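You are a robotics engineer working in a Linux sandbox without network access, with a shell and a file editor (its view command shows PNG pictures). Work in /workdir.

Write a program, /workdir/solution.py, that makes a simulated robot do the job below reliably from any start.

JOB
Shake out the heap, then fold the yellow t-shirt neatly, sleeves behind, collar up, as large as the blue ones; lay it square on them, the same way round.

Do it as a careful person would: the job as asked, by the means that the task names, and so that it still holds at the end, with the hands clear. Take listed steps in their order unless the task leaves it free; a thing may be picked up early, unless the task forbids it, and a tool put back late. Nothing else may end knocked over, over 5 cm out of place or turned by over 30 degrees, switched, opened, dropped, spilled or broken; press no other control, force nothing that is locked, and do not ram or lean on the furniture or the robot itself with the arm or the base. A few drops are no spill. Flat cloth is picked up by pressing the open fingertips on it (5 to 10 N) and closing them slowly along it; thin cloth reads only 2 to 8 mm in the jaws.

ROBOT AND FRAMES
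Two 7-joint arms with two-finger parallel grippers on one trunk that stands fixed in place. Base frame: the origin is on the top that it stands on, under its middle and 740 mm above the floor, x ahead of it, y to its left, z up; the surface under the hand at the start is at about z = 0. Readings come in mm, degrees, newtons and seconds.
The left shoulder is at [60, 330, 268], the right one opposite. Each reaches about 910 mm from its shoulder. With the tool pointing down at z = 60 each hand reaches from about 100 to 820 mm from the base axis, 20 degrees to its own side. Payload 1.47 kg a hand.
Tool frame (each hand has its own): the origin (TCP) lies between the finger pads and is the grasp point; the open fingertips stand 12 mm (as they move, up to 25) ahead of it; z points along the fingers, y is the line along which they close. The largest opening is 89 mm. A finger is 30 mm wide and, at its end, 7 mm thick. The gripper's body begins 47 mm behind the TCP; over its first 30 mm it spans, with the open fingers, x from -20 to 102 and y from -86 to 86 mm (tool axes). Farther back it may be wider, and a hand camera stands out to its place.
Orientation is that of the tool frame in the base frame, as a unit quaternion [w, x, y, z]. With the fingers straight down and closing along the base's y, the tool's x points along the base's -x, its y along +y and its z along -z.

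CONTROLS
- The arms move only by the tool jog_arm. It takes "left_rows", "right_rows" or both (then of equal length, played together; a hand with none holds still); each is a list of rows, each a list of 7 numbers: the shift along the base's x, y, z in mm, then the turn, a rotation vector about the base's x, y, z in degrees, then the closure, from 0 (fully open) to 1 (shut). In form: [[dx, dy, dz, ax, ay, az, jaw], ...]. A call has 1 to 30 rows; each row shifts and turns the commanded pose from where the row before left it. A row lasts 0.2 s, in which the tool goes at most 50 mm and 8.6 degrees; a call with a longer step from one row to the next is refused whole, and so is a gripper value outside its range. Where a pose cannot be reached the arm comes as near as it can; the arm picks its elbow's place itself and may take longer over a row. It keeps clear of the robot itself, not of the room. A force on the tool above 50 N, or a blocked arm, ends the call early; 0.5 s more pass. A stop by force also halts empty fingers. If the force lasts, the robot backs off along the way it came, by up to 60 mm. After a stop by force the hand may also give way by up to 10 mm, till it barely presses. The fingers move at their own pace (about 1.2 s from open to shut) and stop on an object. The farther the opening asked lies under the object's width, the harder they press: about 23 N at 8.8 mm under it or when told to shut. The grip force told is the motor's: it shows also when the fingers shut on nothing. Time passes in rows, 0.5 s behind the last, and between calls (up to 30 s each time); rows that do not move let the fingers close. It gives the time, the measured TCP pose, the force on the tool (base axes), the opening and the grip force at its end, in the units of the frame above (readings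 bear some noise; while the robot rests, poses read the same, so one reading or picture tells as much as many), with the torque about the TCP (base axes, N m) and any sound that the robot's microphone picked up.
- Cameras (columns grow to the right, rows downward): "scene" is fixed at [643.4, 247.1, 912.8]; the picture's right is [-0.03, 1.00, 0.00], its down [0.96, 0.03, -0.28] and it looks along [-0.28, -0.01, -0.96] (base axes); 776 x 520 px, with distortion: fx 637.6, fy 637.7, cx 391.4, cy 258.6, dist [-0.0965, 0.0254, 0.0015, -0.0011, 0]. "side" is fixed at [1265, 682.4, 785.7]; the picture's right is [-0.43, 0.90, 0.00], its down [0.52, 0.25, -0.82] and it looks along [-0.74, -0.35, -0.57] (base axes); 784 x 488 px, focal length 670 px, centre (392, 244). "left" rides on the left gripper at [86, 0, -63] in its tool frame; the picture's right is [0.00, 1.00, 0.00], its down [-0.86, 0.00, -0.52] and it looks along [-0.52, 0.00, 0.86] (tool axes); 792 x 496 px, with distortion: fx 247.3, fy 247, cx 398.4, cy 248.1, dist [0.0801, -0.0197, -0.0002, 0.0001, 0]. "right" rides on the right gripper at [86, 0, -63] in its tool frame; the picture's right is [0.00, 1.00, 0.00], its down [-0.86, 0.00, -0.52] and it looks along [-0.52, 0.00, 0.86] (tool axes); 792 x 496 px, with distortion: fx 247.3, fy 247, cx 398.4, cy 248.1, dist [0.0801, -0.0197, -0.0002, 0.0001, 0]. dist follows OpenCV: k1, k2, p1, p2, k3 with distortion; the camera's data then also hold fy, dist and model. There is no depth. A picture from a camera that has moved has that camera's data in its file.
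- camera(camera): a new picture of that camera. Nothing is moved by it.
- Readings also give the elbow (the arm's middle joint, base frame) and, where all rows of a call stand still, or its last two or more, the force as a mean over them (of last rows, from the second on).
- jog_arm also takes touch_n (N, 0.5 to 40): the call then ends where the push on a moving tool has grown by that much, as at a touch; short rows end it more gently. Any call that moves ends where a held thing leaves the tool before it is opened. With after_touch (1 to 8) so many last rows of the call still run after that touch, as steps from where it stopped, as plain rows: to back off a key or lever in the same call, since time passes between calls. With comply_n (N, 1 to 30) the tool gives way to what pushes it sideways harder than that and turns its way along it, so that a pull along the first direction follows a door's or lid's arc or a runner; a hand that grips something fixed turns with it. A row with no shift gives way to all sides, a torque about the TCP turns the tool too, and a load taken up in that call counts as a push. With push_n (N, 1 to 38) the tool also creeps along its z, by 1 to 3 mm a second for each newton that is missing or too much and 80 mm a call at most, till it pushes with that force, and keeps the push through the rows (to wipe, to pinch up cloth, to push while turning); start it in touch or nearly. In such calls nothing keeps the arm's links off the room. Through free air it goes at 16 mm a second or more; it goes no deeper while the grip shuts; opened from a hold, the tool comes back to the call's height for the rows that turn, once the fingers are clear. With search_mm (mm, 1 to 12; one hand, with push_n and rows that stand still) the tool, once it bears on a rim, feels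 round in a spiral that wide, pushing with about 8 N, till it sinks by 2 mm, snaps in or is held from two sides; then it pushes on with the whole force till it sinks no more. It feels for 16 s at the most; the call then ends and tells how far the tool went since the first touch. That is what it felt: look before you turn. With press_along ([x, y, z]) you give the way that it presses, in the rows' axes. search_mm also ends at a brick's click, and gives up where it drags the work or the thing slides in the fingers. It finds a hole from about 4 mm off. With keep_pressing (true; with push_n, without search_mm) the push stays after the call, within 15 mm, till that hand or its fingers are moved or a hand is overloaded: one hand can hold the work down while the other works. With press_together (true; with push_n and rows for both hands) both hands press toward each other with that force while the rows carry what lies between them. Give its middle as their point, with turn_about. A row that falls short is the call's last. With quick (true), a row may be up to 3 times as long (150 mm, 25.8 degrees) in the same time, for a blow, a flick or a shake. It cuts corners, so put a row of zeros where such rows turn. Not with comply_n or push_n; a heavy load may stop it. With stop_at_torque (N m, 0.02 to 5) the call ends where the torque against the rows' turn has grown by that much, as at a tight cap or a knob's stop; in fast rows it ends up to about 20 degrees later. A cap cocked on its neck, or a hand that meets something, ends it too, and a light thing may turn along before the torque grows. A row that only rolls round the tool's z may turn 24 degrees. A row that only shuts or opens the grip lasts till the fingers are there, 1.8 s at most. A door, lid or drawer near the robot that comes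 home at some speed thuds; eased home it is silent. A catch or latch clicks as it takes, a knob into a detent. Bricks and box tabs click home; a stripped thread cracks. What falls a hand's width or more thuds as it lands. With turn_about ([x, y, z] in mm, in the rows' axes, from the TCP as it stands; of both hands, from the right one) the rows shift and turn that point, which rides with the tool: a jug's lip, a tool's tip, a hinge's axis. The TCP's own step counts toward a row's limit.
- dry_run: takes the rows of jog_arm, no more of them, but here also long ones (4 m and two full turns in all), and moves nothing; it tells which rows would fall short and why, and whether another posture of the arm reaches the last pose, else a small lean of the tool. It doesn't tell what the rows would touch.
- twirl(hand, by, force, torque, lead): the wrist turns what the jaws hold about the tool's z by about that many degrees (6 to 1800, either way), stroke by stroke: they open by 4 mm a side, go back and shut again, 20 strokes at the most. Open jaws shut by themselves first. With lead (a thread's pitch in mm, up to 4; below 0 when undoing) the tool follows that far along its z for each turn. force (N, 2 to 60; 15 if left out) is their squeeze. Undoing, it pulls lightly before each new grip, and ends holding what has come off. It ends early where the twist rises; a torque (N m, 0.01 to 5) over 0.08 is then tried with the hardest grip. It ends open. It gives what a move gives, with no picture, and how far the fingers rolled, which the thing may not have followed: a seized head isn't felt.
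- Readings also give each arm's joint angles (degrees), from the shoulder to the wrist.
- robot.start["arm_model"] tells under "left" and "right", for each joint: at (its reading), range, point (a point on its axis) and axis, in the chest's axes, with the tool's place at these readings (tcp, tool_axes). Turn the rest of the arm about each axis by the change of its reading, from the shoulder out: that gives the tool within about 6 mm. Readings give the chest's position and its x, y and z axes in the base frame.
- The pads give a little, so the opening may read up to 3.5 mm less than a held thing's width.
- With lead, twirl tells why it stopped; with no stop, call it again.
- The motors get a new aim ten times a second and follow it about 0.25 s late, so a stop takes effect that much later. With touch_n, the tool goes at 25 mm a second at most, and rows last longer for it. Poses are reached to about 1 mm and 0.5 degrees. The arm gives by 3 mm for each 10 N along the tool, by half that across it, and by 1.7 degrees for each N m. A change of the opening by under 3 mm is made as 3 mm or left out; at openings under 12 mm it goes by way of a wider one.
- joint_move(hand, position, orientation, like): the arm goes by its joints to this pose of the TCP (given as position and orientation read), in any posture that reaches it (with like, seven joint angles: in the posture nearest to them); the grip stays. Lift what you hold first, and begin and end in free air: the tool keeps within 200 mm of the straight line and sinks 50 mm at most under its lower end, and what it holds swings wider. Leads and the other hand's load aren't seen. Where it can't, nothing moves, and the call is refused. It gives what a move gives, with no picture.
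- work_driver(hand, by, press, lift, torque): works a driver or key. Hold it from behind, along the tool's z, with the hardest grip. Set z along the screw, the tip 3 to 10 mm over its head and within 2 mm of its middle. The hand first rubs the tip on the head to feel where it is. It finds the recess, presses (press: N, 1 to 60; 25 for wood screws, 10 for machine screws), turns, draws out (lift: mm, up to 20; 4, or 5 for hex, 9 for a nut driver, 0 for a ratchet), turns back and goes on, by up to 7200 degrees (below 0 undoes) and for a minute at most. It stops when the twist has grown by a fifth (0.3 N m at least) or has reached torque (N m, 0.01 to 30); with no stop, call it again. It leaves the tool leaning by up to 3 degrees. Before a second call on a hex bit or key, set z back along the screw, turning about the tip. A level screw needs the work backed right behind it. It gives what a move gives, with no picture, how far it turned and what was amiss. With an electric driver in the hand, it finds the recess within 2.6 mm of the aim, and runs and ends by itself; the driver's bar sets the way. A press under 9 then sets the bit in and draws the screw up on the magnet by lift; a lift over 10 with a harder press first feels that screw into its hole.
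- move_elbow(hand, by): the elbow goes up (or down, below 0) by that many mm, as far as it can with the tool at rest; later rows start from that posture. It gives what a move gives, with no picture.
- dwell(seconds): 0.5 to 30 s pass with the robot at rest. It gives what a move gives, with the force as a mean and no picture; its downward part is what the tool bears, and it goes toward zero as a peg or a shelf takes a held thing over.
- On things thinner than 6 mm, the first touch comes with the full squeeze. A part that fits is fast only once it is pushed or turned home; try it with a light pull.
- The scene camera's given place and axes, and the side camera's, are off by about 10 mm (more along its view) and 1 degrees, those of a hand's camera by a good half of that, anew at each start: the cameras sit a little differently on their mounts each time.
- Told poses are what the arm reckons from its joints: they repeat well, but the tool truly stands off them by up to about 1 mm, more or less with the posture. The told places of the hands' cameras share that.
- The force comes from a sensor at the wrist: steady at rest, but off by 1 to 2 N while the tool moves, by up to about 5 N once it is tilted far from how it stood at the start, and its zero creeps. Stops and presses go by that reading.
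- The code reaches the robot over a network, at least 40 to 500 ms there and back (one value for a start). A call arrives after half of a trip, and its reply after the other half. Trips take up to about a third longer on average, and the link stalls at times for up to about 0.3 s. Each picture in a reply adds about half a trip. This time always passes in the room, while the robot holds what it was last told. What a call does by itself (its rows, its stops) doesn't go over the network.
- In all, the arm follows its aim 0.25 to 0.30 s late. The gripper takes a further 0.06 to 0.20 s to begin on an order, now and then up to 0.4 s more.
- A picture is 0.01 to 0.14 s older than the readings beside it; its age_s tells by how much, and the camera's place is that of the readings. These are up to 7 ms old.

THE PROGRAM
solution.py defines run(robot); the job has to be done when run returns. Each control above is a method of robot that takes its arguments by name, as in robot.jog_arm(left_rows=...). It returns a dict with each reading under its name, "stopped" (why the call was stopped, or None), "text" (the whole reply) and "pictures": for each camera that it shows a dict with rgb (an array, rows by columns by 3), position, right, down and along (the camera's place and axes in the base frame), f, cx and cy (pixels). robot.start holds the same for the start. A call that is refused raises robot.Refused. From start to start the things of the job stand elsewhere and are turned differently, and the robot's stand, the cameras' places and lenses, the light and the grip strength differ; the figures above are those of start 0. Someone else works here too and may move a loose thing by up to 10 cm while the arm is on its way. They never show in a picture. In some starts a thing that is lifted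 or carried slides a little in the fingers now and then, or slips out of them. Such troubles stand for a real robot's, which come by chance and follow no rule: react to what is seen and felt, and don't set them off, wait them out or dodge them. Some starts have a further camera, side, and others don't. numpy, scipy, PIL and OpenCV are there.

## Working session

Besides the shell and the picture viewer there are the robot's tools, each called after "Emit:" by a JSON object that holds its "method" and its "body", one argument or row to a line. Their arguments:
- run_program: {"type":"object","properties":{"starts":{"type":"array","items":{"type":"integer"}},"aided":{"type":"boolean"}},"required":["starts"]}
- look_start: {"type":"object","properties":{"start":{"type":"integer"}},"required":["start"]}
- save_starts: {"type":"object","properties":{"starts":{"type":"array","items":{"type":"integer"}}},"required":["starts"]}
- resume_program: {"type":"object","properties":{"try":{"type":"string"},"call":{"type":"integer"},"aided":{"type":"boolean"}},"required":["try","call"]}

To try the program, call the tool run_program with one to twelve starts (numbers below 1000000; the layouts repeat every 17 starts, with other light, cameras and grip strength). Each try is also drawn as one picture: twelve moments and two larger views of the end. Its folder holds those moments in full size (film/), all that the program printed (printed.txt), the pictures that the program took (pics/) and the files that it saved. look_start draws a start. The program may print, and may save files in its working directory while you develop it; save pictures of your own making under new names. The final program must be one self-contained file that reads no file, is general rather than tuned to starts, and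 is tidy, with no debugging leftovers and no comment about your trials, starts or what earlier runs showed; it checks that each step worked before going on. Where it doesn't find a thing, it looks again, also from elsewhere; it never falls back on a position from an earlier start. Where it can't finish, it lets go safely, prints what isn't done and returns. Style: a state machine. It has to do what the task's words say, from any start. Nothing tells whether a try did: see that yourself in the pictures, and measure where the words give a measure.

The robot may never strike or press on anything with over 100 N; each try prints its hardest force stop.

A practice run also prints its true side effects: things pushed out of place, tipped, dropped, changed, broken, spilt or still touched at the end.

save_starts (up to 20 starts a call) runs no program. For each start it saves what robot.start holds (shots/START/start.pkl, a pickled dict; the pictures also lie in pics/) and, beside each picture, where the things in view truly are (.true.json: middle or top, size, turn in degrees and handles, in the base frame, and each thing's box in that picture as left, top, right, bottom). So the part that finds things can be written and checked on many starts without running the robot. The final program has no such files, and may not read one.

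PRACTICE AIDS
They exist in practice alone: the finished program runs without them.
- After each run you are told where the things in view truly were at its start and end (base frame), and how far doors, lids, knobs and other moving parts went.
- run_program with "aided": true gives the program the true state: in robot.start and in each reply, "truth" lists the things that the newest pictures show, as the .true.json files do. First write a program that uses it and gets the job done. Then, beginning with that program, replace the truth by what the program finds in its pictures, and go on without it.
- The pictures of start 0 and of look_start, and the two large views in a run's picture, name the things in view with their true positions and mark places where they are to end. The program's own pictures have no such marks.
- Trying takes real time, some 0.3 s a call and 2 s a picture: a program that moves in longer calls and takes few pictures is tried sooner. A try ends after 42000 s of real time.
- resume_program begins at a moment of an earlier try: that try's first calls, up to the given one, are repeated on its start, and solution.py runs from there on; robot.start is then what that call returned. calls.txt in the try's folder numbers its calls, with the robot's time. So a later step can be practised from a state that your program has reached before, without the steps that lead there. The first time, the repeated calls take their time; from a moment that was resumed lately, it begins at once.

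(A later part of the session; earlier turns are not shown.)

```bash
cd /workdir; cat src/h_holds.py src/i_job.py; cat dev/b1.py dev/hooks.py dev/aid.py
```

```text
# ---------------------------------------------------------------- choosing where to take up the crumpled shirt

PICK_OPENING, PICK_INSET = 42.0, 24.0
ANOTHER_PICK = 12.0     # the cost of having to take the shirt up once more

ANYWHERE = 0.1          # the worth of a hold at any part that is no corner


def landmarks(outline):
    """For each point of the rim, how likely a hem corner, a sleeve tip and a shoulder lies just inside it.
    A small network that was taught on simulated crumpled shirts passes what each point sees along the rim."""
    weights = iter(np.sinh(np.frombuffer(base64.b85decode("".join(WEIGHTS.split())), np.int8) / 24) / 20)

    def take(rows, columns=40):
        return np.fromiter(weights, float, rows * columns).reshape(rows, columns)

    def layer(values, columns=40):
        return values @ take(values.shape[1], columns) + take(1, columns)

    state = np.maximum(layer(outline.features()), 0)
    for stride in (1, 3, 9, 20, 2, 6):
        taps = [np.roll(state, -stride * step, 0) for step in range(-2, 3)] + [state.mean(0)]
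        state = state + np.maximum(layer(sum(tap * gain for tap, gain in zip(taps, take(6)))), 0)
    return dict(zip("HSA", 1 / (1 + np.exp(-layer(state, 3).T))))


def choices(handler, outline, spread):
    """Holds that are worth trying, the most promising first: worth, hold and grips."""
    room, middles = handler.room, outline.rim + PICK_INSET * outline.inward
    step = room.pile.outside(middles)
    usable = (handler.free(middles, 500) > 25) & ((step > 30) | (step < -25)) & (outline.inside(middles) > 8)
    usable &= np.minimum(*(handler.reach[hand].cost(middles) for hand in HANDS)) < 25

    def grip(held, outward):
        return Grip(at_height(held, room.ground(held) + 8), outward, PICK_OPENING, 30)

    peaks = []
    for part, chances in landmarks(outline).items():
        chances = (chances + norm(outline.rim - outline.centre) / 1e4) * usable * handler.rng.uniform(0.9, 1, len(chances))
        for _ in range(3):
            best = chances.argmax()
            if chances[best]:
                held = middles[best] + PICK_OPENING / 2 * outline.inward[best]
                peaks.append((part, min(chances[best], 1), grip(held, -outline.inward[best])))
            chances = chances * (norm(middles - middles[best]) > 70)
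    found = [(ANYWHERE + (ONE_HAND.worth - ANYWHERE) * chance, ONE_HAND, [taken]) for _, chance, taken in peaks]
    for (part, a, first), (partner, b, second) in itertools.combinations(peaks, 2):
        hold = HOLDS["".join(sorted(part + partner))]
        if 170 < norm(first.middle - second.middle) < hold.span + 40:
            found.append((hold.worth * a * b + 1.8 * ANYWHERE * (a + b - 2 * a * b), hold, [first, second]))
    if spread.open:
        corners = np.array([(HEM[0] - 20, PICK_OPENING + 4), (20 - HEM[0], PICK_OPENING + 4)])
        grips = [grip(held, -spread.frame.up) for held in spread.frame.at(corners)]
        if all(outline.inside(taken.middle) > 10 and handler.free(taken.middle) > 20 for taken in grips):
            found.append((1.05, HOLDS["HH"], grips))
    return sorted(found, key=lambda choice: -choice[0])


def liking(spots, spread, worth, hold, grips):
    """How good each spot is for laying the shirt out from this hold, by the side at which the left hand ends."""
    holding = np.minimum(spots.holding(hold.next_grips), 40)
    if hold is not HOLDS["HH"]:
        return lambda side: 0.7 * holding.min(0) + 0.1 * holding.max(0) + spots.astray / 50
    if not spread.face:
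        sure = min(worth, 1)
        return lambda side: sure * spots.folding + (1 - sure) * holding.min(0)
    # The same face comes up again if the left hand ends on the side that it took.
    needed = spread.face * np.sign(spread.frame.local(grips["left"].held)[0] - spread.frame.local(grips["right"].held)[0])
    # Where that side is hard, the shirt is first laid where the hands can swap corners.
    later = ANOTHER_PICK + spots.last_lay[-needed]
    return lambda side: np.minimum(spots.folding + 100 * (side != needed), later + holding[int(side > 0)])


# ---------------------------------------------------------------- the job

MOST_HANDLINGS, MOST_STEPS = 36, 130
ON_PILE = 14.0          # how far an edge of the folded shirt may end from the pile's


class State(Enum):
    FIND_PILE = "finding the pile of blue shirts"
    INSPECT = "seeing how the yellow shirt lies"
    SHAKE_OUT = "shaking the shirt out"
    FOLD_SIDE = "folding a side in"
    CHECK_SIDES = "checking the folded sides"
    FOLD_HALF = "folding the shirt in half"
    CHECK_PACKET = "checking the folded shirt"
    CARRY = "bringing the folded shirt onto the pile"
    DONE = "done"


# Where the job goes on after a trouble; a state that is not named here is tried again.
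AFTER_TROUBLE = {State.SHAKE_OUT: State.INSPECT, State.FOLD_SIDE: State.CHECK_SIDES,
                 State.FOLD_HALF: State.CHECK_SIDES, State.CARRY: State.CHECK_PACKET}


class Job:
    """The state machine. Each state's method gives the next state; each handling is followed by a look."""

    def __init__(self, robot):
        self.body = Body(robot)
        views = [View(picture) for camera, picture in robot.start["pictures"].items() if camera != "side"]
        self.room = find_room(views, [arm.base for arm in self.body.arms.values()])
        self.handler = Handler(self.body, self.room)
        self.eyes = Eyes(self.handler)
        self.handlings = 0
        self.size = self.planned_for = self.carrier = self.spots = None
        self.expected = self.outline = self.views = self.spread = None      # where the shirt should be; what was seen
        self.holds = []                                                     # the holds that it was shaken out by
        self.frame = self.folds = self.side = self.edges = self.refolds = None
        self.packet, self.drags = None, 0

    def run(self):
        state = State.FIND_PILE
        try:
            for _ in range(MOST_STEPS):
                print(state.value)
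                if state is State.DONE:
                    return
                try:
                    state = getattr(self, state.name.lower())()
                except NoWay as trouble:
                    print(f"  {trouble}")
                    state = State.INSPECT if state is State.SHAKE_OUT else self.start_over()
                except (Trouble, self.body.robot.Refused) as trouble:
                    print(f"  {trouble}")
                    self.handler.let_go_anywhere()
                    state = AFTER_TROUBLE.get(state, state)
            raise Unfinished("too many steps have failed")
        except Unfinished as reason:
            self.handler.let_go_anywhere()
            print(f"Not done: the yellow shirt does not lie folded on the pile. Stopped while {state.value}: {reason}.")

    # ---- what the states share

    def plan_ahead(self):
        """Work out the ways to the pile and the spots for folding, anew if the pile has moved."""
        if self.planned_for is None or norm(self.planned_for.corners() - self.room.pile.corners()).max() > 20:
            self.planned_for = self.room.pile
            self.carrier = Carrier(self.handler, self.size)
            self.spots = Spots(self.handler, self.carrier)

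    def see(self, height, views=None):
        self.outline, self.views = self.eyes.shirt(self.expected, height, views)
        self.expected = self.outline.points

    def take(self, grips, courses, height=None):
        """Go to the grips and pinch them. With the height of the shirt, make sure first that it has not moved."""
        if self.handlings >= MOST_HANDLINGS:
            raise Unfinished(f"the shirt has been handled {MOST_HANDLINGS} times")
        self.handler.approach(courses)
        if height:
            self.eyes.check_unmoved(courses, self.outline, height)
        self.handlings += 1
        self.handler.pinch(grips, courses)

    def move_cloth(self, grips, courses, height, speed):
        """Pinch, carry the cloth along the courses and let it go."""
        self.take(grips, courses, height)
        count = len(next(iter(courses.values())).positions)
        Rows(self.body, courses).along(courses, range(2, count - 2), speed).play()
        self.handler.check_hold(courses)
        self.handler.let_go(courses)

    def plan_fold(self, held, targets, outward, openings=FOLD_OPENING):
        lifts = [self.room.ground(points)[:, None] * UP for points in (held, targets)]
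        jobs = [(Grip(point, outward, opening), target)
                for point, target, opening in zip(held + lifts[0], targets + lifts[1], np.broadcast_to(openings, len(held)))]
        plan = self.handler.plan_any([option for _, option in self.handler.hands_for(jobs)], fold_keys)
        if plan is None:
            raise NoWay("the arms cannot make the fold where the shirt lies")
        return plan

    def plan_carry(self, packet):
        for cost, goal, options in self.carrier.moves(packet)[:6]:
            plan = cost < 55 and self.handler.plan_any(options, lambda *job: draw_keys(self.room, *job))
            if plan:
                return goal, plan
        raise NoWay("the arms cannot bring the folded shirt to the pile from there")

    def start_over(self):
        self.spread = Spread(self.outline, self.views, 0)
        return State.SHAKE_OUT

    # ---- the states

    def find_pile(self):
        self.expected = self.eyes.search(yellowness, 5000, "the yellow shirt")
        self.eyes.find_pile()
        self.size = self.room.pile.size + ROUNDING
        return State.INSPECT

    def inspect(self):
        self.see(4)
        if self.room.pile.outside(self.outline.rim).min() < 110 and self.holds:
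            self.eyes.follow_pile()
        self.plan_ahead()
        self.spread = Spread(self.outline, self.views, 1 + 0.04 * len(self.holds))
        if not (self.holds and self.spread.flat and self.spread.face > 0):
            return State.SHAKE_OUT
        self.frame, self.folds, self.refolds, self.drags = self.spread.frame, {}, 0, 0
        self.eyes.follow_pile()
        self.plan_ahead()
        try:
            self.rehearse()
        except NoWay:
            self.spots.shun(self.frame, 6)
            raise
        return self.next_fold()

    def rehearse(self):
        """Make sure that the rest of the job can be done where the flat shirt lies."""
        frame = self.frame
        if self.handler.free(frame.at(pattern({1: 125, -1: 125}))).min() < -5:
            raise NoWay("the shirt does not lie on the bare table")
        for side in (1, -1):
            self.plan_fold(*side_fold(frame, side, self.size[0] / 2), side * frame.side)
        self.plan_fold(*half_fold(frame, self.size[1]), frame.up)
        self.plan_carry(Box(frame.at([0, self.size[1] / 2]), frame.angle + 180, self.size))

    def shake_out(self):
        grips, hold, spot, courses = self.plan_shake()
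        self.take(grips, courses)
        self.holds.append(hold)
        self.expected = spot.at(ring(0 * UP, 0.6)[:, :2] * (max(hold.width, 480 * (hold.span > 0)), hold.hang) + (0, hold.hang / 2))
        Rows(self.body, courses).by(25 * UP, 130).along(courses, [2], 300).along(courses, [3, 4], 420).play()
        self.handler.check_hold(courses)
        if len(courses) == 2:
            self.handler.stretch(courses, 5)
        (Rows(self.body, courses).along(courses, [5], 240).along(courses, [5.45, 5, 5.45, 5], 600).rest(2)
         .along(courses, [6, 7], 350).along(courses, [8], 300).play())
        self.handler.let_go(courses)
        return State.INSPECT

    def plan_shake(self):
        """The grips, hold, spot and courses that promise to get the shirt flat soonest."""
        plans, found = [], []
        for worth, hold, grips in choices(self.handler, self.outline, self.spread):
            stale = 0 if self.spread.flat else sum(1 for _ in itertools.takewhile(lambda last: last is hold, self.holds[::-1]))
            for cost, jobs in self.handler.hands_for([(grip, None) for grip in grips]):
                found.append((0.4 * cost - 3 * ANOTHER_PICK * worth * 0.8 ** stale, worth, hold, jobs))
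        found.sort(key=lambda way: way[0])
        for first in range(0, min(len(found), 24), 6):
            for cost, worth, hold, jobs in found[first:first + 6]:
                grips = {hand: grip for hand, (grip, _) in jobs.items()}
                layings = self.spots.layings(grips, hold, liking(self.spots, self.spread, worth, hold, grips))
                least = min(self.spots.last_lay.values()) * (hold is HOLDS["HH"])
                plans += [(cost + 0.4 * (lay - least) + rank, grips, hold, spot, paths)
                          for rank, (lay, spot, paths) in enumerate(layings)]
            plans.sort(key=lambda plan: plan[0])
            for _, grips, hold, spot, paths in plans[:14]:
                courses = self.handler.plan(self.spots.lay_keys(grips, spot, paths))
                if courses:
                    return grips, hold, spot, courses
            del plans[:14]
        raise NoWay("the arms cannot take the shirt up")

    def next_fold(self):
        """Choose the next fold from the outline: a side that sticks out, else the one in half."""
        for side in [*self.folds, *(side for side in (1, -1) if side not in self.folds)]:
            ups, outs = side_profile(self.outline, self.frame, side)
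            line = self.folds.get(side, self.size[0] - self.folds.get(-side, self.size[0] / 2))
            edge = np.minimum(np.percentile(outs, 45), line + 20)
            if side in self.folds and np.sort(outs[3:-3])[2] < line - 32:
                return self.start_over()
            if (outs < edge + 16).all():
                self.folds[side] = edge
                continue
            self.refolds += side in self.folds
            if self.refolds > 3:
                return self.start_over()
            solid = ndi.minimum_filter1d(outs, 3)
            spots = [(solid - 0.5 * np.abs(ups - up) - 500 * (np.abs(ups - up) > 105)).argmax() for up in (HEM_GRIP, SLEEVE_GRIP)]
            spots = [spot for spot in spots if solid[spot] > edge + 14] or [outs.argmax()]
            self.side, self.edges, self.folds[side] = side, np.c_[solid[spots], ups[spots]], line
            return State.FOLD_SIDE
        right, left = self.folds[1], self.folds[-1]
        if abs(right + left - self.size[0]) > 21 or abs(right - left) > 46:
            return self.start_over()
        return State.FOLD_HALF

    def fold_side(self):
        held, targets = side_fold(self.frame, self.side, self.folds[self.side], self.edges)
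        openings = self.edges[:, 0] - np.abs(self.frame.local(held)[:, 0]) - FOLD_MARGIN
        self.move_cloth(*self.plan_fold(held, targets, self.side * self.frame.side, openings), 5, 170)
        self.expected = self.frame.at(pattern(self.folds))
        return State.CHECK_SIDES

    def check_sides(self):
        self.see(6)
        moved = Frame(self.outline.centre - 0.52 * LENGTH * self.frame.up, self.frame.angle)
        points = pattern(self.folds)
        self.frame = frame = fit_pattern(self.outline, points[points[:, 0] * self.side < 70], [self.frame, moved])
        ends = frame.at([(out, up) for out in (-54, 0, 54) for up in (0, NAPE[1] + abs(out) / 5)])
        if np.abs(self.outline.inside(ends)).max() > 30:
            return State.INSPECT
        return self.next_fold()

    def fold_half(self):
        frame = Frame(self.frame.at([(self.folds[1] - self.folds[-1]) / 2, 0]), self.frame.angle)
        hem = 200 - np.median([self.outline.extent(frame.at((out, 200)), -frame.up) for out in np.arange(-80, 81, 20)])
        frame = Frame(frame.at([0, hem]), frame.angle)
        shoulders = [200 + self.outline.extent(frame.at((out, 200)), frame.up) for out in (SHOULDER_GRIP, -SHOULDER_GRIP)]
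        self.packet = Box(frame.at([0, self.size[1] / 2]), frame.angle + 180, self.size)
        self.move_cloth(*self.plan_fold(*half_fold(frame, self.size[1], shoulders), frame.up), 8, 200)
        self.expected = ring(self.packet.origin, 190)
        return State.CHECK_PACKET

    def check_packet(self):
        views = self.eyes.follow_pile()
        self.plan_ahead()
        self.see(10, views if norm(self.packet.origin - self.room.pile.origin) < 90 else None)
        if self.outline.area > 1.45 * self.size.prod() and not self.drags:
            return State.CHECK_SIDES
        self.packet = self.outline.box().facing(self.packet.angle)
        height = self.room.ground(self.packet.origin) + PACKET_HEIGHT
        flaws = packet_flaws(self.outline, self.views, self.packet, self.size, height)
        if max(flaws.values()) > 1 + 0.01 * self.handlings or self.drags > 6:
            print(f"  the folded shirt is not neat: {max(flaws, key=flaws.get)}")
            return self.start_over()
        return State.DONE if self.carrier.misfit(self.packet) < ON_PILE + 1.5 * max(self.drags - 1, 0) else State.CARRY

    def carry(self):
        goal, plan = self.plan_carry(self.packet)
        self.drags += 1
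        self.move_cloth(*plan, 10, 130)
        self.packet, self.expected = goal, ring(goal.origin, 190)
        return State.CHECK_PACKET


def run(robot):
    Job(robot).run()
"""first real batch: lenient, with extra pictures"""
import sys; sys.path.insert(0,'/workdir/dev')
import lib,hooks,traceback
from lib import *
from aid import Logged
CAP=8000
class B1(hooks.Watch):
    def __init__(s,robot):
        super().__init__(robot); s.t0=time.time(); s.cam='side' if 'side' in robot.start['pictures'] else 'scene'
        try: print('DRY',robot.r.dry_run(left_rows=[[0,0,20,0,0,0,0],[1500,0,0,0,0,0,0]]))
        except Exception as e: print('DRY',repr(e))
        h=s.handler; let_go=h.let_go; stretch=h.stretch
        def lg(courses):
            s.body.look(s.cam); let_go(courses)
        def st(courses,key):
            stretch(courses,key); s.body.look(s.cam)
        h.let_go=lg; h.stretch=st
    def take(s,grips,courses,height=None):
        if time.time()-s.t0>CAP+(1500 if height else 0): raise Unfinished('time cap')
        super().take(grips,courses,height)
        if height: s.body.look(list(courses)[0])
    def inspect(s):
        S=lib.Spread
        def spread(o,v,slack):
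            p=S(o,v,1+.12*len(s.holds))
            if p.flat and len(s.holds)>=3: p.face=1
            return p
        lib.Spread=spread
        try: return super().inspect()
        finally: lib.Spread=S
    def next_fold(s):
        before=dict(s.folds); r=super().next_fold()
        if r is State.SHAKE_OUT:
            print('  LENIENT')
            todo=[x for x in(1,-1) if x not in before]
            s.folds={x:s.folds.get(x,s.size[0]/2) for x in(1,-1)}
            if not todo: return State.FOLD_HALF
            s.folds=before; s.side=todo[0]; s.folds[s.side]=s.size[0]/2; s.edges=np.array(((HEM[0],HEM_GRIP),(SLEEVE_TIP[0]-14,SLEEVE_GRIP))); return State.FOLD_SIDE
        return r
    def check_packet(s):
        r=super().check_packet()
        if r is State.SHAKE_OUT and s.drags<4:
            print('  LENIENT'); return State.DONE if s.carrier.misfit(s.packet)<ON_PILE else State.CARRY
        return r
def run(robot):
    try: B1(Logged(robot)).run()
    except Exception: traceback.print_exc(file=sys.stdout)
"""the program with logging and chart pictures"""
import sys; sys.path.insert(0,'/workdir/dev')
import lib,traceback
from lib import *
from aid import Logged,chart_picture
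QUIET=False; import os; lib.MOST_HANDLINGS=int(os.environ.get("MOST",36))
class Watch(Job):
    def __init__(s,robot):
        super().__init__(robot); s.k=0; s.robot=robot; print('room',bearing(s.room.axes[0]).round(),round(s.room.end),round(s.room.wall))
    def save(s,tag,lines=(),marks=(),half=330,height=4,centre=None):
        c=Chart(s.outline.centre if centre is None else centre,half,s.views,s.room,height,step=1.5); im=chart_picture(c,s.outline,marks); n=len(im)-1
        px=lambda p:(n-c.index(p)[...,::-1]).round().astype('i4')
        for l in lines:
            if len(l)==4: cv2.polylines(im,[px(l)],True,(255,255,0),1)
            else:
                for p in px(l): cv2.circle(im,tuple(map(int,p)),1,(255,255,0),-1)
        s.k+=1; cv2.putText(im,f'{s.k} {tag}',(4,16),0,.55,(255,255,255),2); cv2.imwrite(f'c{s.k:02d}.jpg',im)
        pickle.dump((tag,s.outline.grid.origin,s.outline.grid.step,np.packbits(s.outline.mask),s.outline.mask.shape,getattr(s.robot,'yellow',None)),open('seen.pkl','ab'))
    def truth(s):
        t=getattr(s.robot,'yellow',None)
        if not t: return ''
        if 'own_corners' not in t: return str(t)
        H1,H2,S1,S2=np.array(t['own_corners']); return 'TRUE open %s top %s cross %.0f'%(t['lies_open'],t['top_z'],np.cross(H1-H2,np.array(t['neck'])-H2)[2]/1000)
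    def find_pile(s):
        r=super().find_pile(); p=s.room.pile; print('  PILE',p.origin,round(p.angle,1),p.size); return r
    def inspect(s):
        s.spread=None
        try: return super().inspect()
        finally:
            p=s.spread
            if p:
                print('  SEE %d area %.0f open %d flat %d face %d'%(s.k+1,s.outline.area,p.open,p.flat,p.face),np.array(getattr(p,'flaws',[]))*10,'contrast %.3f'%getattr(p,'contrast',0),p.frame and (p.frame.origin[:2].round().tolist(),round(p.frame.angle%360)),s.truth(),flush=True)
    def plan_shake(s):
        t=time.time(); r=grips,hold,spot,courses=super().plan_shake(); name=([k for k,v in HOLDS.items() if v is hold]+['one'])[0]
        print('  HOLD',name,{h[0]:g.middle[:2].round().tolist() for h,g in grips.items()},'spot',spot.origin[:2].round(),round(spot.angle),'top',round(list(courses.values())[0].positions[4,2]),'strain',[round(float(c.strain),1) for c in courses.values()],'%.0fs'%(time.time()-t),flush=True)
        s.save(name+' face%d'%s.spread.face,[s.spread.frame.at(pattern())] if s.spread.frame else [],[(h[0],g.middle) for h,g in grips.items()]); return r
    def next_fold(s):
        before=dict(s.folds); r=super().next_fold(); print('  FOLDS',{k:round(v) for k,v in s.folds.items()},r.name,s.edges.round().tolist() if r is State.FOLD_SIDE else '',s.truth())
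        for side in before: print('    profile',side,side_profile(s.outline,s.frame,side)[1][::3].astype(int))
        s.save(r.name,[s.frame.at(pattern(before))],[('e',p) for p in s.frame.at(s.edges*[s.side,1])] if r is State.FOLD_SIDE else [],height=6); return r
    def check_packet(s):
        r=super().check_packet(); p=s.room.pile; b=s.packet
        print('  PACKET at',p.local(b.origin),'turn %.1f'%wrap(b.angle-p.angle),'size',b.size,'want',s.size,'misfit %.0f'%s.carrier.misfit(b),{k:round(float(v),2) for k,v in packet_flaws(s.outline,s.views,b,s.size,s.room.ground(b.origin)+PACKET_HEIGHT).items()},'pile',p.origin[:2],round(p.angle,1),s.truth(),flush=True)
        s.save(r.name,[b.corners(),p.corners()],half=230,height=10); return r
    def plan_carry(s,packet):
        goal,plan=r=super().plan_carry(packet); print('  CARRY',{h[0]:c.positions[[1,-3],:2].round().tolist() for h,c in plan[1].items()},'to misfit %.0f'%s.carrier.misfit(goal)); return r
def run(robot):
    try: Watch(robot if QUIET else Logged(robot)).run()
    except Exception: traceback.print_exc(file=sys.stdout)
"""logging wrapper round the robot"""
import sys; sys.path.insert(0,'/workdir/dev')
from lib import *
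class Logged:
    def __init__(s,robot):
        s.r=robot; s.start=robot.start; s.Refused=robot.Refused; s.t0=s.tl=time.time(); s.n=0; s.f=open('log.pkl','wb'); s.yellow=None; s.t=0; s.note(robot.start)
        print('clock',time.strftime('%H:%M:%S'))
    def note(s,r):
        for t in r.get('truth') or []:
            if 'yellow' in t['name']: s.yellow=t
    def __getattr__(s,name):
        def f(**k):
            t=time.time(); think=t-s.tl
            try: r=getattr(s.r,name)(**k)
            except s.Refused as e: print('REFUSED',name,e,flush=True); s.tl=time.time(); raise
            s.n+=1; s.note(r); s.tl=time.time()
            pickle.dump((name,k,{a:b for a,b in r.items() if a!='pictures'}),s.f); s.f.flush()
            dt=(r.get('time') or s.t)-s.t; s.t+=dt; rows=k.get('left_rows') or k.get('right_rows') or []
            print(s.n,name,k.get('camera') or k.get('hand') or len(rows),'push'*('push_n' in k),'| think %.1f real %.0f/%.0f t %.1f(+%.1f)'%(think,s.tl-t,s.tl-s.t0,s.t,dt),r['stopped'] or '',
              *([f"{h[0]}{np.round(r[h+'_position']).astype(int).tolist()} w{r[h+'_width']:.1f} f{norm(np.array(r[h+'_force'])):.0f}" for h in HANDS] if 'left_position' in r else []),
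              *(['dq %.0f'%np.abs(np.array(k['like'])-r[k['hand']+'_joint angles']).max()] if name=='joint_move' else []),flush=True)
            return r
        return f
def true_pile(truth):
    if not any('blue' in t['name'] for t in truth): return Pile([-300,200,0],heading(45),(330,330),41)
    t=max([t for t in truth if 'blue' in t['name']],key=lambda t:t['centre'][2])
    return Pile(t['centre'],heading(t['yaw']+90),t['size'][:2],41)
def chart_picture(chart,outline=None,marks=()):
    im=np.ascontiguousarray(chart.merged(lambda rgb:rgb,0)[...,::-1]); im=np.clip(im*(110/max(np.median(im[chart.source>=0]),1)),0,255).astype('u1')
    if outline is not None: im[tuple(np.round(chart.index(outline.rim)).astype(int).T[::-1])]=(0,0,255)
    im=np.ascontiguousarray(im.transpose(1,0,2)[::-1,::-1]); n=len(im)-1
    for name,p in marks:
        i=chart.index(p); c=(int(n-i[1]),int(n-i[0])); cv2.circle(im,c,3,(255,0,0),-1); cv2.putText(im,name,(c[0]+4,c[1]-4),0,.45,(255,255,255),1)
    return im
```

```bash
cd /workdir; cat dev/pm.py dev/pinches.py dev/sheet.py; ls runs/007_start1 runs/007_start1/pics | head -100; grep -v "^[0-9]* camera" runs/007_start1/printed.txt | sed -n 1,400p | cut -c1-200 | grep -n "SEE\|HOLD\|FOLDS\|PACKET"
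```

```text
"""python dev/pm.py RUN COLS WIDTH name[:x0,y0,x1,y1] ..."""
import sys,cv2,numpy as np,glob
def load(run,n):
    n,*crop=n.split(':'); f=glob.glob(f'/workdir/runs/{run}/pics/{n}*.png')[0]; im=cv2.imread(f)
    if crop: a,b,c,d=map(int,crop[0].split(',')); im=im[b:d,a:c]
    im=np.clip(im*min(115/np.median(im),2.5),0,255).astype('u1'); return im,f.split('/')[-1][:-4]
def mont(items,cols,W,out='/tmp/m.jpg'):
    ims=[]
    for im,t in items:
        im=cv2.resize(im,(W,int(W*im.shape[0]/im.shape[1])),interpolation=cv2.INTER_AREA if W<im.shape[1] else cv2.INTER_CUBIC); cv2.putText(im,t,(4,16),0,.55,(0,0,255),2); ims.append(im)
    H=max(len(i) for i in ims); ims=[np.pad(i,((0,H-len(i)),(0,0),(0,0))) for i in ims]
    while len(ims)%cols: ims.append(ims[0]*0)
    cv2.imwrite(out,np.vstack([np.hstack(ims[i:i+cols]) for i in range(0,len(ims),cols)]),[1,88])
if __name__=='__main__': mont([load(sys.argv[1],n) for n in sys.argv[4:]],int(sys.argv[2]),int(sys.argv[3]))
import sys; sys.path.insert(0,'/workdir/dev')
from lib import *
def tool(r,h):
    w,x,y,z=r[h+'_orientation']; return np.array(r[h+'_position']),Rotation.from_quat([x,y,z,w]).as_matrix()
def outlines(run):
    out=[]
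    for tag,o,st,bits,shape,y in recs(f'/workdir/runs/{run}/seen.pkl'):
        out.append((tag,Outline(Grid(o,st),np.unpackbits(bits)[:shape[0]*shape[1]].reshape(shape).astype(bool)),y))
    return out
if __name__=='__main__':
  for run in sys.argv[1:]:
    L=list(recs(f'/workdir/runs/{run}/log.pkl')); O=outlines(run); print(run)
    for n,(name,k,r) in enumerate(L):
        if 'push_n' not in k: continue
        prev=L[n-1][2]; y=[t for t in prev['truth'] if 'yellow' in t['name']] if prev.get('truth') else None
        after=[x[2] for x in L[n+1:n+6] if x[0]=='jog_arm'][:3]
        for h in HANDS:
            if h+'_rows' not in k: continue
            p,R=tool(prev,h); w=prev[h+'_width']; tip=p+TIP*R[:,2]; p2,R2=tool(r,h); tip2=p2+TIP*R2[:,2]
            inw=unit((np.array(k[h+'_rows'])[:,:3].sum(0))*[1,1,0])
            best=None
            print(' ',n+1,h[0],'pitch %3.0f roll %4.1f open %2.0f z0 %4.1f z1 %4.1f'%(np.degrees(np.arcsin(R[2,0])),np.degrees(np.arcsin(R[2,1]))*np.sign(R[:,1]@inw),w,tip[2],tip2[2]),'dt %.1f'%(r['time']-prev['time']),
                  'w %.1f g%2.0f'%(r[h+'_width'],r[h+'_gripper_force']),'then',' '.join('%.1f/g%2.0f/f%.1f'%(a[h+'_width'],a[h+'_gripper_force'],norm(np.array(a[h+'_force']))) for a in after if a[h+'_width']<20))
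import sys,glob,cv2,numpy as np
def sheet(files,cols=6,size=300,out='/tmp/m.jpg'):
    ims=[cv2.resize(cv2.imread(f),(size,size),interpolation=cv2.INTER_AREA) for f in files]
    while len(ims)%cols: ims.append(ims[0]*0)
    cv2.imwrite(out,np.vstack([np.hstack(ims[i:i+cols]) for i in range(0,len(ims),cols)]))
if __name__=='__main__':
    sheet([f for p in sys.argv[3:] for f in sorted(glob.glob(p))],int(sys.argv[1]),int(sys.argv[2]))
runs/007_start1:
c01.jpg
c02.jpg
c03.jpg
c04.jpg
c05.jpg
c06.jpg
c07.jpg
c08.jpg
c09.jpg
c10.jpg
c11.jpg
c12.jpg
c13.jpg
c14.jpg
c15.jpg
c16.jpg
calls.txt
film
film.png
log.pkl
pics
printed.txt
seen.pkl
solution.py

runs/007_start1/pics:
000_left.json
000_left.png
000_right.json
000_right.png
000_scene.json
000_scene.png
000_side.json
000_side.png
003_scene.json
003_scene.png
004_left.json
004_left.png
005_right.json
005_right.png
006_scene.json
006_scene.png
007_left.json
007_left.png
008_right.json
008_right.png
014_right.json
014_right.png
015_left.json
015_left.png
016_scene.json
016_scene.png
020_left.json
020_left.png
021_right.json
021_right.png
022_scene.json
022_scene.png
033_side.json
033_side.png
038_right.json
038_right.png
039_left.json
039_left.png
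040_scene.json
040_scene.png
045_right.json
045_right.png
046_left.json
046_left.png
047_scene.json
047_scene.png
059_side.json
059_side.png
062_side.json
062_side.png
071_right.json
071_right.png
072_left.json
072_left.png
073_scene.json
073_scene.png
078_left.json
078_left.png
079_right.json
079_right.png
080_scene.json
080_scene.png
089_side.json
089_side.png
095_right.json
095_right.png
096_left.json
096_left.png
097_scene.json
097_scene.png
107_side.json
107_side.png
110_side.json
13:  SEE 1 area 37080 open 0 flat 0 face 0 [] contrast 0.000 None TRUE open 0.18 top 129.0 cross 8
15:  HOLD one {'l': [559.0, 362.0]} spot [243. 523.] 312 top 548 strain [7.6] 3s
29:  SEE 2 area 69904 open 0 flat 0 face 0 [] contrast 0.000 None TRUE open 0.37 top 56.0 cross 3
31:  HOLD AS {'l': [267.0, 437.0], 'r': [519.0, 265.0]} spot [266. 418.] 336 top 429 strain [5.1, 0.0] 2s
51:  SEE 3 area 73276 open 0 flat 0 face 0 [] contrast 0.000 None TRUE open 0.37 top 60.0 cross 41
53:  HOLD one {'l': [396.0, 642.0]} spot [306. 546.] 312 top 548 strain [2.7] 3s
65:  SEE 4 area 71128 open 0 flat 0 face 0 [] contrast 0.000 None TRUE open 0.38 top 53.0 cross 25
67:  HOLD HS {'l': [318.0, 529.0], 'r': [604.0, 221.0]} spot [308. 418.] 336 top 410 strain [0.6, 0.0] 3s
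83:  SEE 5 area 133132 open 0 flat 0 face 0 [64.3  0.   5.9  1.4 20.5] contrast 0.000 ([640.0, 312.0], 157) TRUE open 0.71 top 29.0 cross 89
85:  HOLD HH {'l': [673.0, 473.0], 'r': [560.0, 184.0]} spot [246. 354.] 348 top 475 strain [1.2, 0.0] 4s
104:  FOLDS {1: 105} FOLD_SIDE [[165.0, 30.0], [216.0, 302.0]] TRUE open 0.82 top 45.0 cross -125
105:  SEE 7 area 153056 open 1 flat 1 face 1 [15.7  4.4  6.9  7.5  9.4] contrast 0.064 ([236.0, 349.0], 344) TRUE open 0.82 top 45.0 cross -125
119:  FOLDS {1: 125, -1: 85} FOLD_SIDE [[157.0, 30.0], [253.0, 342.0]] TRUE open 0.75 top 35.0 cross -99
136:  FOLDS {1: 126, -1: 105} SHAKE_OUT  TRUE open 0.56 top 37.0 cross -50
152:  FOLDS {1: 127, -1: 111} SHAKE_OUT  TRUE open 0.56 top 37.0 cross -49
169:  FOLDS {1: 127, -1: 109} SHAKE_OUT  TRUE open 0.56 top 37.0 cross -49
176:  HOLD AA {'l': [617.0, 337.0], 'r': [574.0, 135.0]} spot [329. 440.] 324 top 438 strain [0.3, 0.0] 2s
192:  SEE 12 area 92140 open 0 flat 0 face 0 [] contrast 0.000 None TRUE open 0.48 top 44.0 cross 44
194:  HOLD HH {'l': [415.0, 498.0], 'r': [266.0, 370.0]} spot [224. 374.] 348 top 475 strain [3.9, 0.5] 2s
219:  SEE 13 area 97192 open 0 flat 0 face 0 [] contrast 0.000 None TRUE open 0.51 top 53.0 cross 37
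221:  HOLD HS {'l': [257.0, 462.0], 'r': [643.0, 239.0]} spot [350. 462.] 324 top 410 strain [8.0, 0.6] 2s
237:  SEE 14 area 92744 open 0 flat 0 face 0 [] contrast 0.000 None TRUE open 0.48 top 52.0 cross 109
239:  HOLD HH {'l': [237.0, 280.0], 'r': [496.0, 271.0]} spot [246. 354.] 348 top 475 strain [5.8, 0.0] 2s
260:  SEE 15 area 71992 open 0 flat 0 face 0 [] contrast 0.000 None TRUE open 0.38 top 50.0 cross 9
262:  HOLD HS {'l': [609.0, 537.0], 'r': [278.0, 504.0]} spot [266. 418.] 348 top 410 strain [2.8, 0.6] 2s
280:  SEE 16 area 158060 open 1 flat 1 face 1 [12.2  3.7  3.1  7.4  6.6] contrast 0.049 ([341.0, 143.0], 61) TRUE open 0.85 top 49.0 cross 112
283:  HOLD HH {'l': [248.0, 246.0], 'r': [472.0, 121.0]} spot [203. 353.] 348 top 414 strain [6.2, 0.1] 4s
```

```bash
cd /workdir; python dev/sheet.py 5 380 'runs/007_start1/c*.jpg'; python dev/pinches.py runs/007_start1 runs/007_start2 2>&1 | head -70
```

```text
Traceback (most recent call last):
  File "/workdir/dev/pinches.py", line 12, in <module>
    L=list(recs(f'/workdir/runs/{run}/log.pkl')); O=outlines(run); print(run)
  File "/workdir/dev/lib.py", line 11, in recs
    with open(f,'rb') as fh:
         ~~~~^^^^^^^^
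FileNotFoundError: [Errno 2] No such file or directory: '/workdir/runs/runs/007_start1/log.pkl'
```

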